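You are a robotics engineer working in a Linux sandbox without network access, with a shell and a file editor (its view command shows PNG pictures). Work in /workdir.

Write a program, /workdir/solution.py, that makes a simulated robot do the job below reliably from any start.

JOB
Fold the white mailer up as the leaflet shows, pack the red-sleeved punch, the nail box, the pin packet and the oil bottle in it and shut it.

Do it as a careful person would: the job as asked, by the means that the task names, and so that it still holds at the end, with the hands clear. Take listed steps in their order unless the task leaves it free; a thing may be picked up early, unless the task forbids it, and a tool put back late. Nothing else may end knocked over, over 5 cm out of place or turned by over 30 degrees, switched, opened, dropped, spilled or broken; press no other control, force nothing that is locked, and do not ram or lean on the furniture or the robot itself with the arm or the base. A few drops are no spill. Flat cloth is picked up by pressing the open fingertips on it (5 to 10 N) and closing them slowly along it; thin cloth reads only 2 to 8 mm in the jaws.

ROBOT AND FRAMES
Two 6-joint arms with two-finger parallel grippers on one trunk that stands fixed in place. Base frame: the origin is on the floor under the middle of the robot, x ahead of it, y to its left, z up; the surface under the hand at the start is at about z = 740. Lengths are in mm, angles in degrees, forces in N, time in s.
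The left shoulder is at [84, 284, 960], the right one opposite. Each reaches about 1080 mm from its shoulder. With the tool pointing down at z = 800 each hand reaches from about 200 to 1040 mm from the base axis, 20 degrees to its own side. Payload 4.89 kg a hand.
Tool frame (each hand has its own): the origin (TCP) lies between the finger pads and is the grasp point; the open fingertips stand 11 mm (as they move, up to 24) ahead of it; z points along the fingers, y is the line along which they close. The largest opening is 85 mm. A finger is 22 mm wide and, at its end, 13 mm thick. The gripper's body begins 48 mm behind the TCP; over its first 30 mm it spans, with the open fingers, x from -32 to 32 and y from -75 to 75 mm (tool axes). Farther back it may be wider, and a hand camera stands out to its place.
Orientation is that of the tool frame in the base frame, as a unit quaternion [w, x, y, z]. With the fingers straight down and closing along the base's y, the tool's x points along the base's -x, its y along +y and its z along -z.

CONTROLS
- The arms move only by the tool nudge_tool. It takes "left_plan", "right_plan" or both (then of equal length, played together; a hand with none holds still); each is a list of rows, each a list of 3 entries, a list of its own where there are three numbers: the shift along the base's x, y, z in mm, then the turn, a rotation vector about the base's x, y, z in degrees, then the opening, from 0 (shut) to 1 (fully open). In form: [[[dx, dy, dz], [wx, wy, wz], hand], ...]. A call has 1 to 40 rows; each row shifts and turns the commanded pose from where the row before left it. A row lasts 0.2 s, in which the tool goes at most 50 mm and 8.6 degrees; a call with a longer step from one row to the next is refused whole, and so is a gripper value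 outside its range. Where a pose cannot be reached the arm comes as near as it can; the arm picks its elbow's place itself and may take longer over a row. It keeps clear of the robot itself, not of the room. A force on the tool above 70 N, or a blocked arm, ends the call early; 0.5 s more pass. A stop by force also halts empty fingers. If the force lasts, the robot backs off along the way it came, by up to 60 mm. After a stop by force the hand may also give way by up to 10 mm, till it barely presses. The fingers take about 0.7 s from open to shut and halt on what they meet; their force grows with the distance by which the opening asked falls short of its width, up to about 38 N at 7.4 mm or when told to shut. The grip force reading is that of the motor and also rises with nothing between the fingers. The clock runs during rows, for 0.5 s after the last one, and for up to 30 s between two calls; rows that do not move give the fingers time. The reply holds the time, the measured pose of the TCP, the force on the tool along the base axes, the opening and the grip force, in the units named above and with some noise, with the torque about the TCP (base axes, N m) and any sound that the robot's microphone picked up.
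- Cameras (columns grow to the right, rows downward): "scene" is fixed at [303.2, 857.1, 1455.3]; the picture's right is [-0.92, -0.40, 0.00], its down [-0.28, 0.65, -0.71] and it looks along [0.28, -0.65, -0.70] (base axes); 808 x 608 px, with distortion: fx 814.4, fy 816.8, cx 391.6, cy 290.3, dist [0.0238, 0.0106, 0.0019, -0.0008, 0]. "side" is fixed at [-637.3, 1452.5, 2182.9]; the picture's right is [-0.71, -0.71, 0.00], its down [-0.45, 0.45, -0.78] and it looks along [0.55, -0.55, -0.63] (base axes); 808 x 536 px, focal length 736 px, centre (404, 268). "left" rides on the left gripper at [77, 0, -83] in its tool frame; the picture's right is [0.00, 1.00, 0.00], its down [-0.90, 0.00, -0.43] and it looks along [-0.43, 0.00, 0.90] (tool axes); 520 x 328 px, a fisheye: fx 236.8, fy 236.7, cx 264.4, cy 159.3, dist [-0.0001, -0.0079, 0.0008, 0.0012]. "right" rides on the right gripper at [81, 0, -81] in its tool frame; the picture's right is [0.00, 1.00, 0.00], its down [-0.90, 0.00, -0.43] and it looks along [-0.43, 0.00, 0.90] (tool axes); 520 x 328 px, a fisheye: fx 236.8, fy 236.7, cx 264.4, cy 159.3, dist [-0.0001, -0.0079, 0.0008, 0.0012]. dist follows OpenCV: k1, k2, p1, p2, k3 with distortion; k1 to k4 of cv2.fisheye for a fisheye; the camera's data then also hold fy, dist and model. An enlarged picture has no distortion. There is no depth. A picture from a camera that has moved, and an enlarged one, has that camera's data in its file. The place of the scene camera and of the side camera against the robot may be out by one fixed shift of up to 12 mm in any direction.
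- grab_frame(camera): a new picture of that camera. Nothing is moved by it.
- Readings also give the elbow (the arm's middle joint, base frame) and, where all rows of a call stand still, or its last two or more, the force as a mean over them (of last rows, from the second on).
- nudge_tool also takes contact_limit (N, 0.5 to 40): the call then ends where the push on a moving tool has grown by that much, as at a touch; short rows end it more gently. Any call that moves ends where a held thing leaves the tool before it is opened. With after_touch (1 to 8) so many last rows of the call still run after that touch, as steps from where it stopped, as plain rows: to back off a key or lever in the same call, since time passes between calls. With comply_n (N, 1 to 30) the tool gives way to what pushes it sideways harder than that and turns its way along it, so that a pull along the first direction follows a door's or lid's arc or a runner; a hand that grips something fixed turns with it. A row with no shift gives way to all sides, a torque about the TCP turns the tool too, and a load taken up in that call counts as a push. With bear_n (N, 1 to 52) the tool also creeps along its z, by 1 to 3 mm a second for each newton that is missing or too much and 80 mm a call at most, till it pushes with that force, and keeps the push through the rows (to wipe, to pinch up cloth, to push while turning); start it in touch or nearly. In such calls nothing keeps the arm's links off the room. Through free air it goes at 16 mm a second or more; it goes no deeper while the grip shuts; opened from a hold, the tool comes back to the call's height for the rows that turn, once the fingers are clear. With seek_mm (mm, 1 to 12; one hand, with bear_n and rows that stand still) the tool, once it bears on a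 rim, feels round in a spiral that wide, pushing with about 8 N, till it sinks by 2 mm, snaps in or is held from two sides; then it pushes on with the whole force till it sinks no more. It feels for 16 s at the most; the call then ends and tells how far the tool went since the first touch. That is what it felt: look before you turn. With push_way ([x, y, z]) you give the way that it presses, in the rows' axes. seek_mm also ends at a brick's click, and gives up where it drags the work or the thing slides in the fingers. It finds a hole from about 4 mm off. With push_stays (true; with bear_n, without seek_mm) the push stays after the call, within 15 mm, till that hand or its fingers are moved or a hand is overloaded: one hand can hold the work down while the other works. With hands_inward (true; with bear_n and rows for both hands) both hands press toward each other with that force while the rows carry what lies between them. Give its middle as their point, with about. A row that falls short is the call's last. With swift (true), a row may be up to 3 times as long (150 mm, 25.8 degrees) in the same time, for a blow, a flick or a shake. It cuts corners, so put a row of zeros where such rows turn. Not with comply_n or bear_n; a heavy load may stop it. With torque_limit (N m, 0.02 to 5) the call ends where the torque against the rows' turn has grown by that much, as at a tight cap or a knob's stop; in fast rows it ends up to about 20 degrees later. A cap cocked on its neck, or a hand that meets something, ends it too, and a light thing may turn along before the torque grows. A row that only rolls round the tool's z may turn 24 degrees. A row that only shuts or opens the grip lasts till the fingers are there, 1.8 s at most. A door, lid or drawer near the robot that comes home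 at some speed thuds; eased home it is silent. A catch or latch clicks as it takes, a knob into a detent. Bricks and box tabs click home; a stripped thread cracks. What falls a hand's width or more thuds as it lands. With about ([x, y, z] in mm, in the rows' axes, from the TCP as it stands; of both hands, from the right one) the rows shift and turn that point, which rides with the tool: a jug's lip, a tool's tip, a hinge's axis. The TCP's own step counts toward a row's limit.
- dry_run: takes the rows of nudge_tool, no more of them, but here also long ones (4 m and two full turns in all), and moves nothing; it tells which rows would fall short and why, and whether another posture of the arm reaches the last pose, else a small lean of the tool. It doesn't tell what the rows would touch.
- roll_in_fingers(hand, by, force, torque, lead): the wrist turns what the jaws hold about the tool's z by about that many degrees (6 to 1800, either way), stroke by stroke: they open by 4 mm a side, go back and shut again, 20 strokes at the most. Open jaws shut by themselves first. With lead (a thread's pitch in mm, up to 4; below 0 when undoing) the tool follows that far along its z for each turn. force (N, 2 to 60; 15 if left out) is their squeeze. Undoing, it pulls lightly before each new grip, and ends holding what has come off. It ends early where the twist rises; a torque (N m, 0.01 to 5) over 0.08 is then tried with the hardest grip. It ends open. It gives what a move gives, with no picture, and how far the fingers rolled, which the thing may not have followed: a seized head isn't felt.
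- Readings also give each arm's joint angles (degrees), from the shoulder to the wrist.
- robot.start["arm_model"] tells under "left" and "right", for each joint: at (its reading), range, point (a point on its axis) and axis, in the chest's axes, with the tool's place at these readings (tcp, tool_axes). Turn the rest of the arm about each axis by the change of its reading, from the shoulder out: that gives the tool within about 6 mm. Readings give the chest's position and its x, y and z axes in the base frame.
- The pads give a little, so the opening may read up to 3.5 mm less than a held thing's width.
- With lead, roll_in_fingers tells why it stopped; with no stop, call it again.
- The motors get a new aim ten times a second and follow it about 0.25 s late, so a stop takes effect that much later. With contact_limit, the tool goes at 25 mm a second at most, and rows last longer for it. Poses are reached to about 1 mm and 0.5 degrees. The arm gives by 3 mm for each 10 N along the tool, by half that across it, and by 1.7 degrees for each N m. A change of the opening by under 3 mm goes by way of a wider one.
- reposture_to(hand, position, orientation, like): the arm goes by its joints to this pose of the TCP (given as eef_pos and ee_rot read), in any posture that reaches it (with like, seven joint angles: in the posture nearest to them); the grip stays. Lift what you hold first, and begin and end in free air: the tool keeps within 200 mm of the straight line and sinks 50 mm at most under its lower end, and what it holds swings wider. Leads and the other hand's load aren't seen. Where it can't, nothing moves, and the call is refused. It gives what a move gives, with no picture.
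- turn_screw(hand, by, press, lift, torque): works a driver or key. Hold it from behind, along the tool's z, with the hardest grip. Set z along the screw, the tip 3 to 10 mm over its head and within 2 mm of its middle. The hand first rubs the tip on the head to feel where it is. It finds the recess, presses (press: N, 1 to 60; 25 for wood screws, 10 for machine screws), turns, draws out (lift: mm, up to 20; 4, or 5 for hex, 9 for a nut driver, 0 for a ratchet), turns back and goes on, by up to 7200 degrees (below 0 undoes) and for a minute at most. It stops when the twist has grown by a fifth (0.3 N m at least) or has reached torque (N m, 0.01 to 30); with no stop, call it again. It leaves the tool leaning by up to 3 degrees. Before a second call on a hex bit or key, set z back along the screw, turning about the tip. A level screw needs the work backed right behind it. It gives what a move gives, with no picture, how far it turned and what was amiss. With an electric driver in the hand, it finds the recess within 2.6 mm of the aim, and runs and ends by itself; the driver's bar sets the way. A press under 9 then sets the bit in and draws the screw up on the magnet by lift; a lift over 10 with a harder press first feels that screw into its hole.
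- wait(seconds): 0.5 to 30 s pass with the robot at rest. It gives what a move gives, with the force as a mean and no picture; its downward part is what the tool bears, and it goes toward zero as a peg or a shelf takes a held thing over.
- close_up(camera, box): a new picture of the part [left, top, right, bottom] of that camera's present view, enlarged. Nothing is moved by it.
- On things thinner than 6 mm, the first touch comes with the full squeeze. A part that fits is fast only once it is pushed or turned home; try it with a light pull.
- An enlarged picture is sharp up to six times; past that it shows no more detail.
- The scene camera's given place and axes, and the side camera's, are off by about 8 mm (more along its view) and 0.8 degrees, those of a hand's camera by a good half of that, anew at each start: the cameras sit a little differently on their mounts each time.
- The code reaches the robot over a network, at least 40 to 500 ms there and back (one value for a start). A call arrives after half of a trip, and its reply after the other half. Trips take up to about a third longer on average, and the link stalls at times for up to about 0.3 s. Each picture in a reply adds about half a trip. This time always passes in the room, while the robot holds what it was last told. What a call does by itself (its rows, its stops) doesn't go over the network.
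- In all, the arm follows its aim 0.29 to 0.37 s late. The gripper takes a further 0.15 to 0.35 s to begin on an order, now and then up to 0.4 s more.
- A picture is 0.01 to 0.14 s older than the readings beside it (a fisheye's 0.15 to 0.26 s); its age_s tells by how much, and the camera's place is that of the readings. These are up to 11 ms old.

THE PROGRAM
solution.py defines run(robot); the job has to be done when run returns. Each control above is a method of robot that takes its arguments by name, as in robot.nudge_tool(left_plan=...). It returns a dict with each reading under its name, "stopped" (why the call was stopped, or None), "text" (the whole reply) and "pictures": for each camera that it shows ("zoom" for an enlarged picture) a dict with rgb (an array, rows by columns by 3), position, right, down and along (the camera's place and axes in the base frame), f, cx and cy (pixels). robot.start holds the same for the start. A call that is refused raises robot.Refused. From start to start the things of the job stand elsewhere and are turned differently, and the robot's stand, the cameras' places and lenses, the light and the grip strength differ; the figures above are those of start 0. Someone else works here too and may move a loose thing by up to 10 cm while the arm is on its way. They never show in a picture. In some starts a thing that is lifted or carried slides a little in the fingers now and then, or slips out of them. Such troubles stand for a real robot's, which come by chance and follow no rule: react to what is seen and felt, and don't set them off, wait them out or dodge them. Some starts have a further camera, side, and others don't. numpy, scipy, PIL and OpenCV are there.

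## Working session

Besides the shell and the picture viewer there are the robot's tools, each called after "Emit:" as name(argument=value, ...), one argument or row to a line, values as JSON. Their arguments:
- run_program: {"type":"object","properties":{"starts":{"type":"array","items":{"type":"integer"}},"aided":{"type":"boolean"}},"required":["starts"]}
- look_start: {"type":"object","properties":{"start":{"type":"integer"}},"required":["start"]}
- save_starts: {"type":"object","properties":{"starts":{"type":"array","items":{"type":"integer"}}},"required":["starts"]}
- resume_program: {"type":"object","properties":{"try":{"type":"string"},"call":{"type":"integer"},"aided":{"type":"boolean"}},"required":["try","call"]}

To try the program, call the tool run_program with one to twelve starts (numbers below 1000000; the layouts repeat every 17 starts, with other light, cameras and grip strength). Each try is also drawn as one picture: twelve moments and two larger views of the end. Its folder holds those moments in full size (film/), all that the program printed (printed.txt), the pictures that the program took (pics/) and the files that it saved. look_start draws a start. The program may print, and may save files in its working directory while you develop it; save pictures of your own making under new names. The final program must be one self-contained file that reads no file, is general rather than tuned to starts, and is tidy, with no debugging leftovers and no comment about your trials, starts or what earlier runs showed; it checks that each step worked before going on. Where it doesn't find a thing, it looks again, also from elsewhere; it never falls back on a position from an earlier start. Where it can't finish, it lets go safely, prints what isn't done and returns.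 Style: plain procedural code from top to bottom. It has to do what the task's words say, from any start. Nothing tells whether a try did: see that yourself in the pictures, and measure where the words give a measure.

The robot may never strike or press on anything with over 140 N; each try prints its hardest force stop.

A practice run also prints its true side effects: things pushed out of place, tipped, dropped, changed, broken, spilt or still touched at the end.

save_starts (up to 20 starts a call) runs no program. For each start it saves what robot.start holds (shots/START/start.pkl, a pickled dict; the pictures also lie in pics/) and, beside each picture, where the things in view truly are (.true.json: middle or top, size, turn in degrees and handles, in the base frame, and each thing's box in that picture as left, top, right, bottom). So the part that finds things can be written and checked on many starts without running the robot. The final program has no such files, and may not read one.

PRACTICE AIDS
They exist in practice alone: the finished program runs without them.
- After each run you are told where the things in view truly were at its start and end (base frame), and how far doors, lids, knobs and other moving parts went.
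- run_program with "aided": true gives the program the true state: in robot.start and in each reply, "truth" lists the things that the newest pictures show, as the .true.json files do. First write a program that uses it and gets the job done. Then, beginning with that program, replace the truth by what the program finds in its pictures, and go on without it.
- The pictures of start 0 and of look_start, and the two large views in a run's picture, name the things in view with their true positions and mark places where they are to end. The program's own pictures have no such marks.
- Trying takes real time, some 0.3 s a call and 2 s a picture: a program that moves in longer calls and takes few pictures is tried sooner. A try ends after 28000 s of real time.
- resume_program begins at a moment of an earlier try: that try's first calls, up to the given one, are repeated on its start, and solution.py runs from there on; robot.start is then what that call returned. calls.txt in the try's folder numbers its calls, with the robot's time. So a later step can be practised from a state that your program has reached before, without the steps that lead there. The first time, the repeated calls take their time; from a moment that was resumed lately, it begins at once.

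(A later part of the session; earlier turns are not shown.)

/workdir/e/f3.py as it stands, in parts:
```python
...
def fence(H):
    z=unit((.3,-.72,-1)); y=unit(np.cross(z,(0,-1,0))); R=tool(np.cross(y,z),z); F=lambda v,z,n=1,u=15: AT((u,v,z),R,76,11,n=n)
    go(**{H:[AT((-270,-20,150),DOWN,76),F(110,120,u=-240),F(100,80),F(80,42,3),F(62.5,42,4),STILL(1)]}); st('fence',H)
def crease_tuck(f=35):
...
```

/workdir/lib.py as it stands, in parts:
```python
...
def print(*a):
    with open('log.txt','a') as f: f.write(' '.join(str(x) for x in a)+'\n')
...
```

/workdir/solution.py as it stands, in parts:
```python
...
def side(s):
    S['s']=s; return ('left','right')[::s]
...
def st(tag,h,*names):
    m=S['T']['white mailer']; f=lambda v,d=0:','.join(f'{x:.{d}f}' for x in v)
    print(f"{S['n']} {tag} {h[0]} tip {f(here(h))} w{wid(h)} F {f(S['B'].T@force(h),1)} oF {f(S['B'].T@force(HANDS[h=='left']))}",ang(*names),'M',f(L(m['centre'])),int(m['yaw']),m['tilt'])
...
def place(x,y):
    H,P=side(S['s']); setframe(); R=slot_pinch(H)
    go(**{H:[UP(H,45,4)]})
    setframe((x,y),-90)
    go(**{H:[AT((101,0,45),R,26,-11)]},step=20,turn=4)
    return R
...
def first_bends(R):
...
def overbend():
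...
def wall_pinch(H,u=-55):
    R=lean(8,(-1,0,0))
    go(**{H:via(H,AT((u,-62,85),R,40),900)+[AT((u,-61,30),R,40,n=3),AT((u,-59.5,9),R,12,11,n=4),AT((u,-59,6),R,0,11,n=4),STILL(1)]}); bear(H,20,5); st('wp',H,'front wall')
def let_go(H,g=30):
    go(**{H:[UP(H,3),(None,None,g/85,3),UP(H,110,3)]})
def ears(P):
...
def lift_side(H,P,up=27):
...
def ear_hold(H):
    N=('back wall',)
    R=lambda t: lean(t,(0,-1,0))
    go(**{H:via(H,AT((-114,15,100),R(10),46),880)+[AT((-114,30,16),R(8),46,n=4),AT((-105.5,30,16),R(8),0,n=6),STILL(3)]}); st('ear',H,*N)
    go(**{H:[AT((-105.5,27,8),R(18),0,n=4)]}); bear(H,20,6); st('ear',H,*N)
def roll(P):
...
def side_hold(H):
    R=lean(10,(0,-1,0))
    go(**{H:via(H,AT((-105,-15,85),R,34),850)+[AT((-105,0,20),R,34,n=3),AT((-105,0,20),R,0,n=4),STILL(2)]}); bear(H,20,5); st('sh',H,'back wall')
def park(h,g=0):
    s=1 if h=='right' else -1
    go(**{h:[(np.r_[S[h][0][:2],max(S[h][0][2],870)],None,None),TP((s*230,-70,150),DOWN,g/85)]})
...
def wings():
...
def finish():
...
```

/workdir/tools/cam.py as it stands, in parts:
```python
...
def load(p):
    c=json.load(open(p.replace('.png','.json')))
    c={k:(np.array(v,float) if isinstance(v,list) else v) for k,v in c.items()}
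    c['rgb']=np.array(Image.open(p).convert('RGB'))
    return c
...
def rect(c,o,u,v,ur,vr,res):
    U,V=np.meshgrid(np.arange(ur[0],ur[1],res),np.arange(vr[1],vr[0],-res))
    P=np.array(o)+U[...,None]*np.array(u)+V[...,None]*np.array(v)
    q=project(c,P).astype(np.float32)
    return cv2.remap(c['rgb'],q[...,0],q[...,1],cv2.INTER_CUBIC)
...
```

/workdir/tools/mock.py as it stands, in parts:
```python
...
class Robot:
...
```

View /workdir/v/s.png

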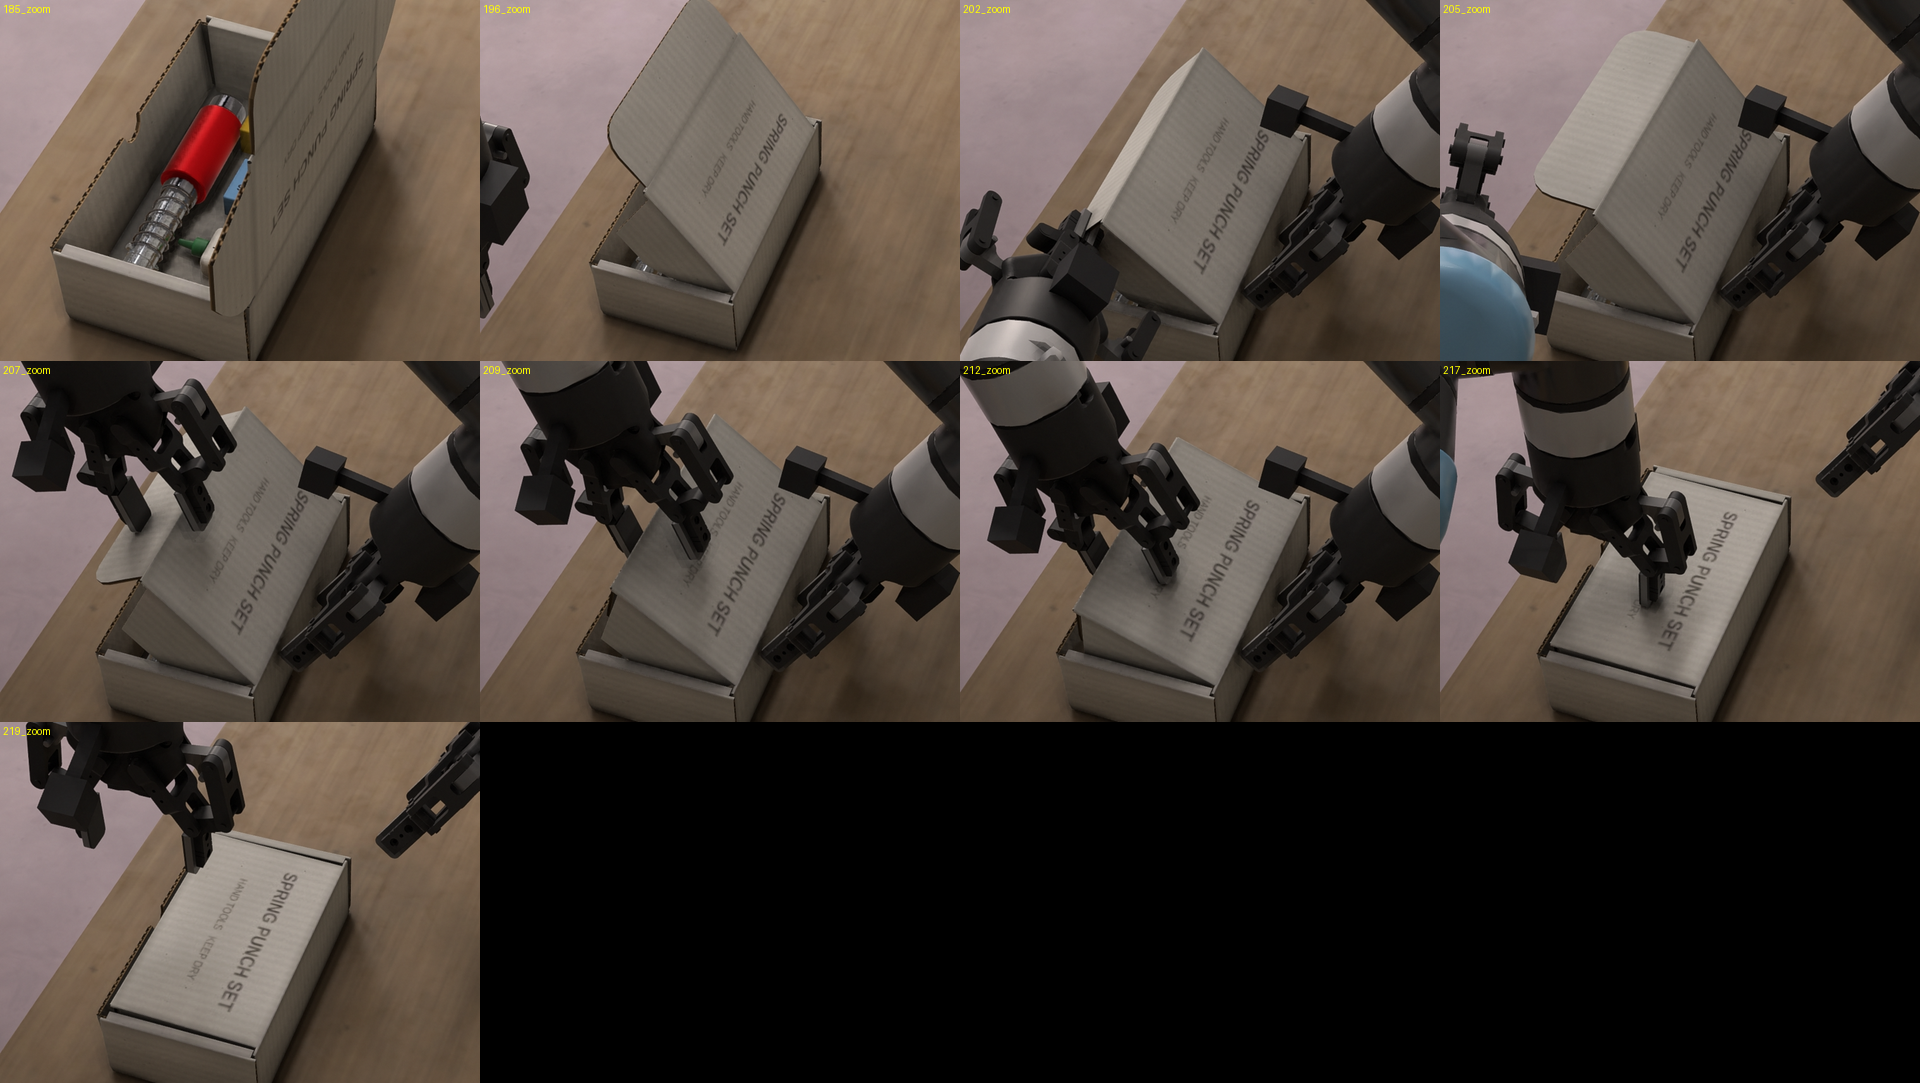

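```bash
cd /workdir && cp e/f2.py e/f2_046.py && cp e/f3.py e/f3_046.py
```

```text
(no output)
```

```bash
cd /workdir && cat > tools/top.py <<'E'
import sys; sys.path.insert(0,'/workdir/tools')
from cam import *
ims=[]
for i in range(17):
    c=load(f'/workdir/shots/{i}/pics/000_scene.png')
    res=4
    im=rect(c,(0,0,740),(0,-1,0),(1,0,0),(-950,700),(250,1150),res).copy()
    for x in range(300,1101,200):
        for y in range(-600,901,200): cv2.circle(im,(int((-y+950)/res),int((1150-x)/res)),1,(0,255,0),-1)
    cv2.circle(im,(int(950/res),int((1150-500)/res)),3,(0,255,255),1)
    cv2.putText(im,str(i),(3,15),0,.6,(255,255,0),2); ims.append(im)
ims+= [ims[0]*0]*3
Image.fromarray(np.vstack([np.hstack(ims[i:i+4]) for i in range(0,20,4)])).save('/workdir/v/s.png')
E
python3 tools/top.py
```

```text
(no output)
```

View /workdir/v/s.png

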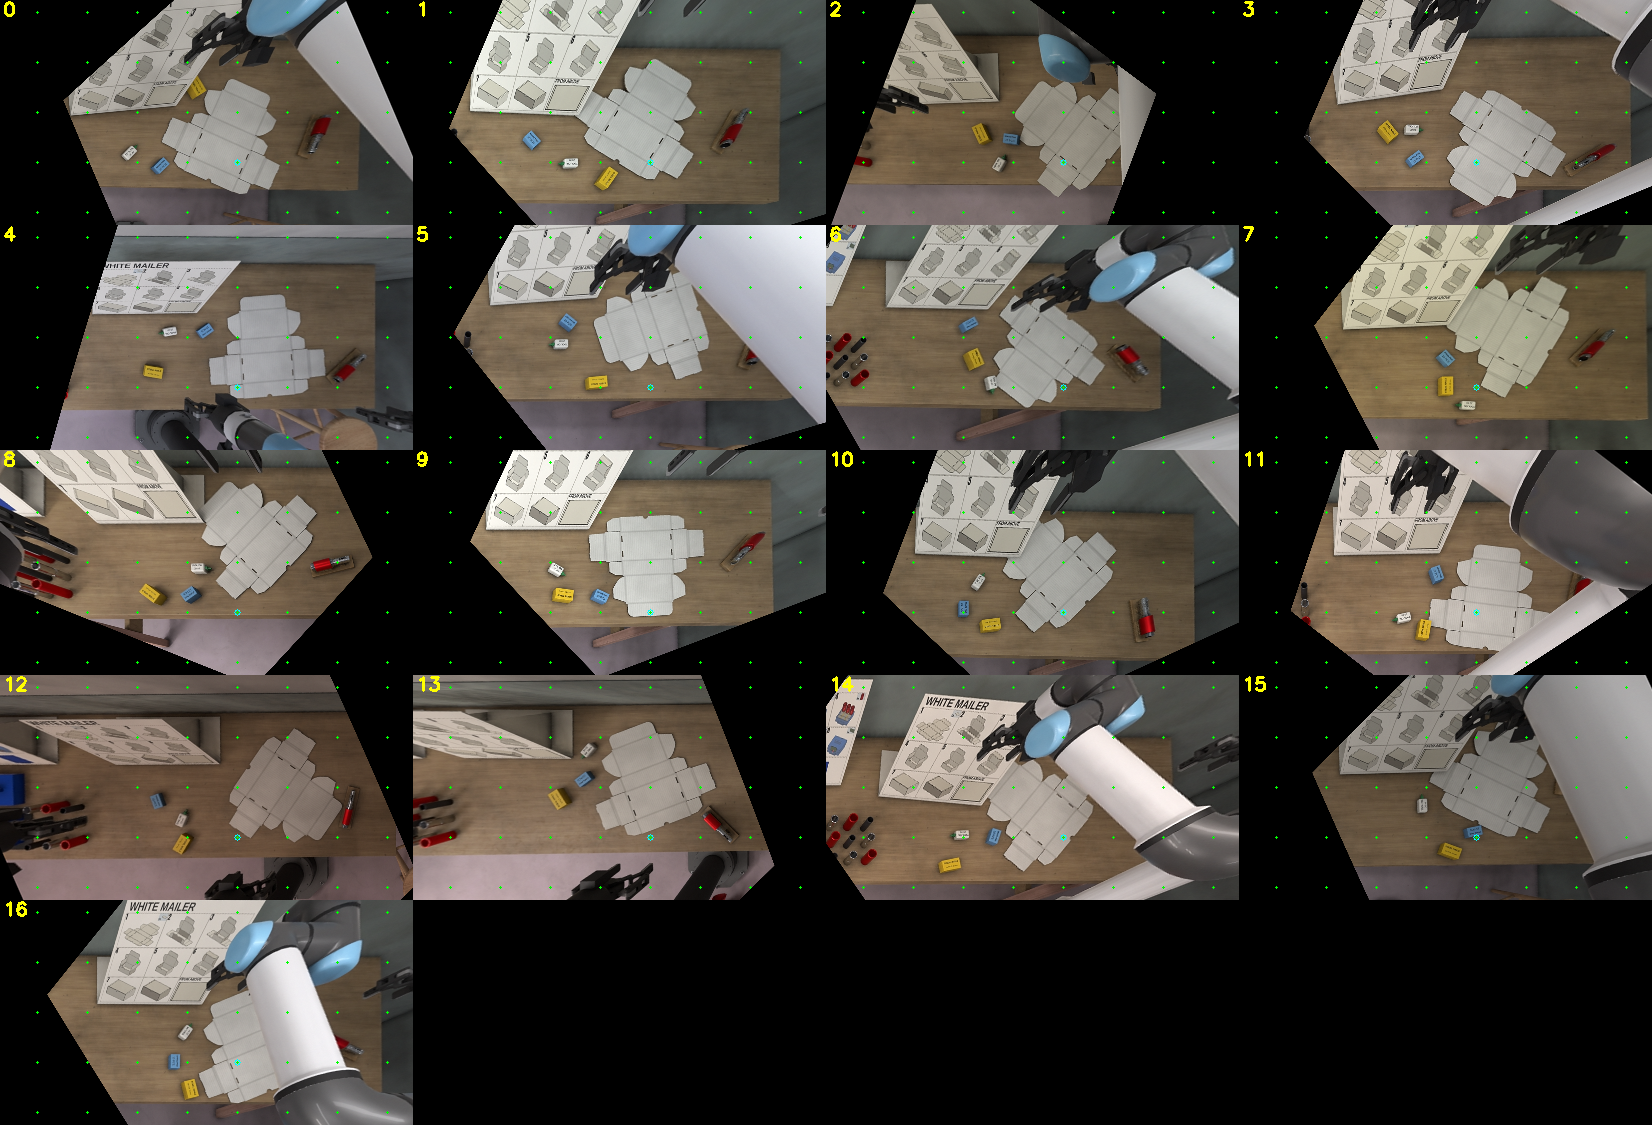

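```bash
cd /workdir && python3 - <<'E'
from PIL import Image
W=Image.new('RGB',(1560,656))
for j,i in enumerate((0,7,12)):
    for k,h in enumerate(('left','right')): W.paste(Image.open(f'shots/{i}/pics/000_{h}.png'),(520*j,328*k))
W.save('v/s.png')
import pickle,json
s=pickle.load(open('shots/0/start.pkl','rb'))
print(json.dumps(s['arm_model'],default=lambda a:a.tolist())[:2600])
print({k:(v if k!='rgb' else 0) for k,v in s['pictures']['left'].items()})
print(list(s))
E
cat tools/kin.py; grep -h '"leaflet"' -A14 shots/0/pics/000_scene.true.json | tr -d ' \n' | cut -c1-400
```

```text
import pickle,numpy as np,os
from scipy.spatial.transform import Rotation as Rot
M=pickle.load(open(os.path.dirname(__file__)+'/st.pkl','rb'))['arm_model']
J=[0,1,3,4,5,6]
def fk(h,q):
    m=M[h]; R=np.eye(3); t=np.array([0,0,960.]); P=[];Ax=[]
    for j,a in zip(J,q):
        ax=np.array(m['axis'][j]); ax=ax/np.linalg.norm(ax); p=np.array(m['point'][j])
        P.append(R@p+t); Ax.append(R@ax)
        Q=Rot.from_rotvec(ax*np.radians(a-m['at'][j])).as_matrix()
        t=t+R@(p-Q@p); R=R@Q
    return R@np.array(m['tcp'])+t, R@np.array(m['tool_axes']).T, np.array(P), np.array(Ax)
def q0(h): return np.array(M[h]['at'])[J]
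def lim(h): return np.array(M[h]['range'])[J]
def ik(h,p,R,q):
    q=np.array(q,float); L=lim(h)
    for i in range(40):
        a,Q,P,Ax=fk(h,q)
        e=np.r_[p-a,200*Rot.from_matrix(R@Q.T).as_rotvec()]
        if np.linalg.norm(e)<.3: break
        Jm=np.vstack([np.cross(Ax,a-P).T,200*Ax.T])
        d=np.degrees(np.linalg.solve(Jm.T@Jm+25*np.eye(6),Jm.T@e)); d*=min(1,15/abs(d).max())
        q=np.clip(q+d,L[:,0],L[:,1])
    return q,np.linalg.norm(e)
{"time_s":0.0,"things":[{"name":"whitemailer","centre":[538.0,71.0,741.0],"size":[216.0,118.0,3.0],"yaw":-113.0,"tilt":0,"foot_top_z":[740.0,743.0],"box":[374,186,551,305]},{"name":"red-sleevedpunch","centre":[611.0,-285.0,762.0],"size":[150.0,32.0,32.0],"yaw":160.0,"tilt":4,"foot_top_z":[745.0,779.0],"box":[460,62,540,109]},{"name":"whitemailerinside","top":[542.0,69.0,743.0],"size":[172.0,91.0],Traceback (most recent call last):
  File "<stdin>", line 8, in <module>
KeyError: 'arm_model'
```

View /workdir/v/s.png

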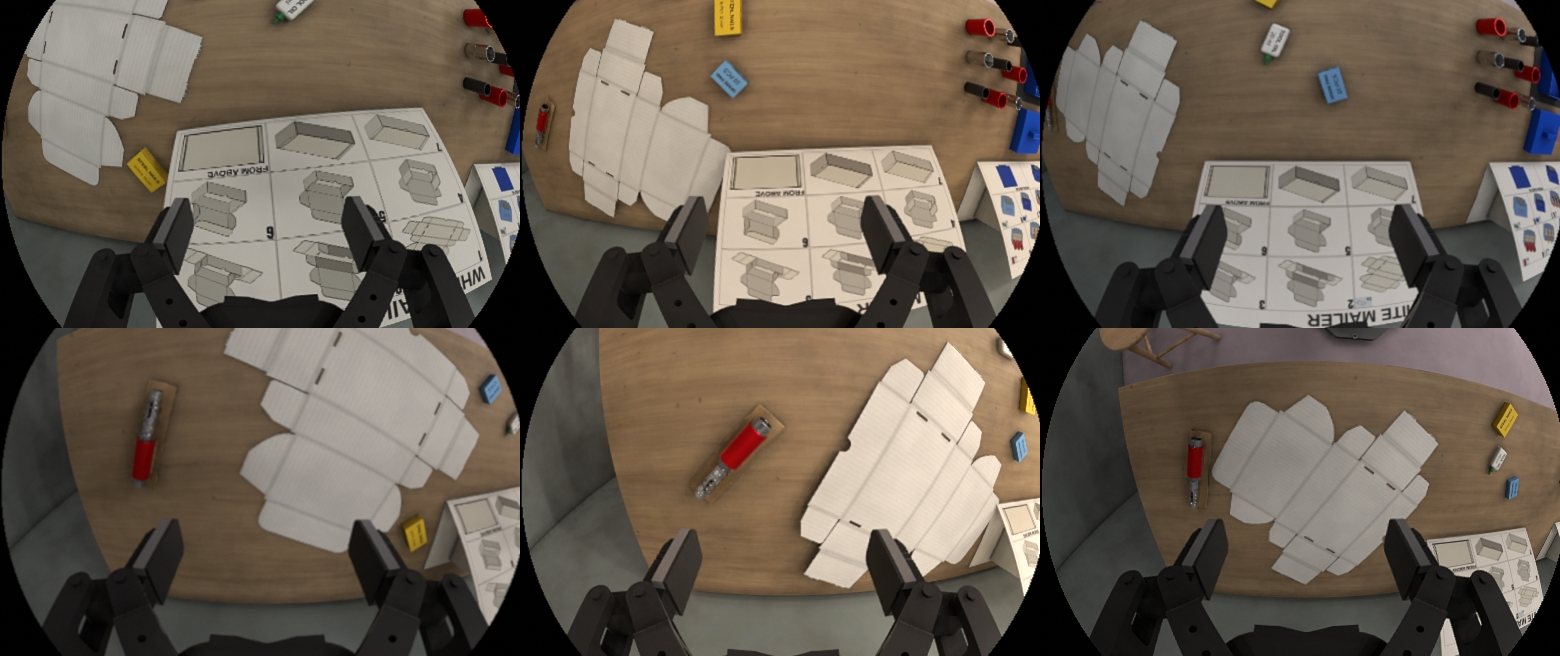

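```bash
cd /workdir && python3 - <<'E'
import pickle,json,numpy as np
s=pickle.load(open('tools/st.pkl','rb'))
print(json.dumps(s['arm_model'],default=lambda a:a.tolist())[:2600])
print({k:(v if k!='rgb' else 0) for k,v in s['pictures']['left'].items()})
print(list(s))
E
cat > tools/env.py <<'E'
import sys; sys.path.insert(0,'/workdir/tools')
from mock import *
import cv2
from PIL import Image
src=open('solution.py').read()
stages=[('side(1);R=place(570,0);first_bends(R)'),('side(1);overbend()'),('H,P=side(1);wall_pinch(H);ears(P);let_go(H);park(H);park(P);H,P=side(-1);wall_pinch(H,-45);ears(P)'),
('H,P=side(-1);wall_pinch(H,-45);lift_side(H,P);let_go(H);ear_hold(H);roll(P)'),('H,P=side(1);side_hold(H);lift_side(H,P,18);roll(P)'),('wings();H,P=side(-1);fence(H);crease_tuck();finish()')]
ims=[]
for code in stages:
    G={}; exec(src,G); G['print']=lambda *a:None; G['snap']=G['look']=G['st']=lambda *a,**k:None
    r=Robot(570,0); G['init'](r); G['setframe'](); G['side'](1); exec('park("left");park("right")',G)
    U,V=np.meshgrid(np.arange(-520,520,4.),np.arange(420,-300,-4.)); Hm=np.full(U.shape,300.)
    caps=r.caps
    def rec(h):
        c=caps(h); p,R,_=r.P[h]
        for nm,a,b,rad in c+[('box',p-R[:,2]*110-R[:,0]*45,p-R[:,2]*140-R[:,0]*45,22)]:
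            for t in np.linspace(0,1,6):
                q=G['L'](a+(b-a)*t)
                if q[2]-rad>300: continue
                d2=rad**2-(U-q[0])**2-(V-q[1])**2; m=d2>0
                Hm[m]=np.minimum(Hm[m],q[2]-np.sqrt(d2[m]))
        return c
    r.caps=rec; G['wid']=lambda h:36.8
    exec(code,G)
    im=np.full(U.shape+(3,),255,np.uint8)
    for z,c in ((280,(220,220,255)),(180,(150,150,255)),(100,(80,200,80)),(48,(255,200,0)),(30,(255,0,0))): im[Hm<z]=c
    im=cv2.resize(im,None,fx=2,fy=2,interpolation=0)
    for u in range(-500,501,100): cv2.line(im,((u+520)//2,0),((u+520)//2,360),(0,0,0) if u==0 else (170,170,170))
    for v in range(-200,401,100): cv2.line(im,(0,(420-v)//2),(520,(420-v)//2),(0,0,0) if v==0 else (170,170,170))
    ims.append(im); print(code[:30],[v[1] for v in r.w.values()][:3])
Image.fromarray(np.vstack([np.hstack(ims[:3]),np.hstack(ims[3:])])).save('v/s.png')
E
python3 tools/env.py
```

```text
{"left": {"at": [2.54, 2.04, 0.0, 107.72, 109.76, 90.0, 2.54], "range": [[-170.0, 170.0], [-95.0, 112.0], [0.0, 0.0], [2.0, 164.0], [-66.0, 273.0], [-170.0, 170.0], [-175.0, 175.0]], "point": [[60.0, 420.0, 0.0], [53.9, 282.1, 0.0], [53.9, 282.1, 0.0], [74.8, 412.3, 424.7], [443.4, 396.0, 292.2], [437.7, 269.1, 292.2], [537.6, 264.7, 192.2]], "axis": [[0.0, 0.0, -1.0], [0.0443, 0.999, 0.0], [0.0, 0.0, 0.0], [0.0443, 0.999, 0.0], [-0.0443, -0.999, 0.0], [0.999, -0.0443, -0.0001], [0.0001, 0.0001, 1.0]], "slides": [false, false, false, false, false, false, false], "tcp": [537.6, 264.6, 50.1], "tool_axes": [[-1.0, 0.0, 0.0001], [0.0, 1.0, -0.0001], [-0.0001, -0.0001, -1.0]]}, "right": {"at": [8.01, 0.51, 0.0, 106.52, 107.03, 90.0, 8.01], "range": [[-170.0, 170.0], [-95.0, 112.0], [0.0, 0.0], [2.0, 164.0], [-66.0, 273.0], [-170.0, 170.0], [-175.0, 175.0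]], "point": [[60.0, -420.0, 0.0], [40.8, -283.3, 0.0], [40.8, -283.3, 0.0], [62.8, -412.5, 425.0], [434.0, -360.3, 310.2], [416.3, -234.6, 310.2], [515.3, -220.6, 210.2]], "axis": [[0.0, 0.0, 1.0], [-0.1393, 0.9903, 0.0], [0.0, 0.0, 0.0], [-0.1393, 0.9903, 0.0], [0.1393, -0.9903, 0.0], [-0.9903, -0.1393, -0.0001], [0.0001, 0.0, -1.0]], "slides": [false, false, false, false, false, false, false], "tcp": [515.3, -220.6, 68.2], "tool_axes": [[-1.0, 0.0, -0.0001], [0.0, 1.0, 0.0], [0.0001, 0.0, -1.0]]}}
side(1);R=place(570,0);first_b []
side(1);overbend() []
H,P=side(1);wall_pinch(H);ears []
H,P=side(-1);wall_pinch(H,-45) []
H,P=side(1);side_hold(H);lift_ []
wings();H,P=side(-1);fence(H); []Traceback (most recent call last):
  File "<stdin>", line 4, in <module>
KeyError: 'pictures'
```

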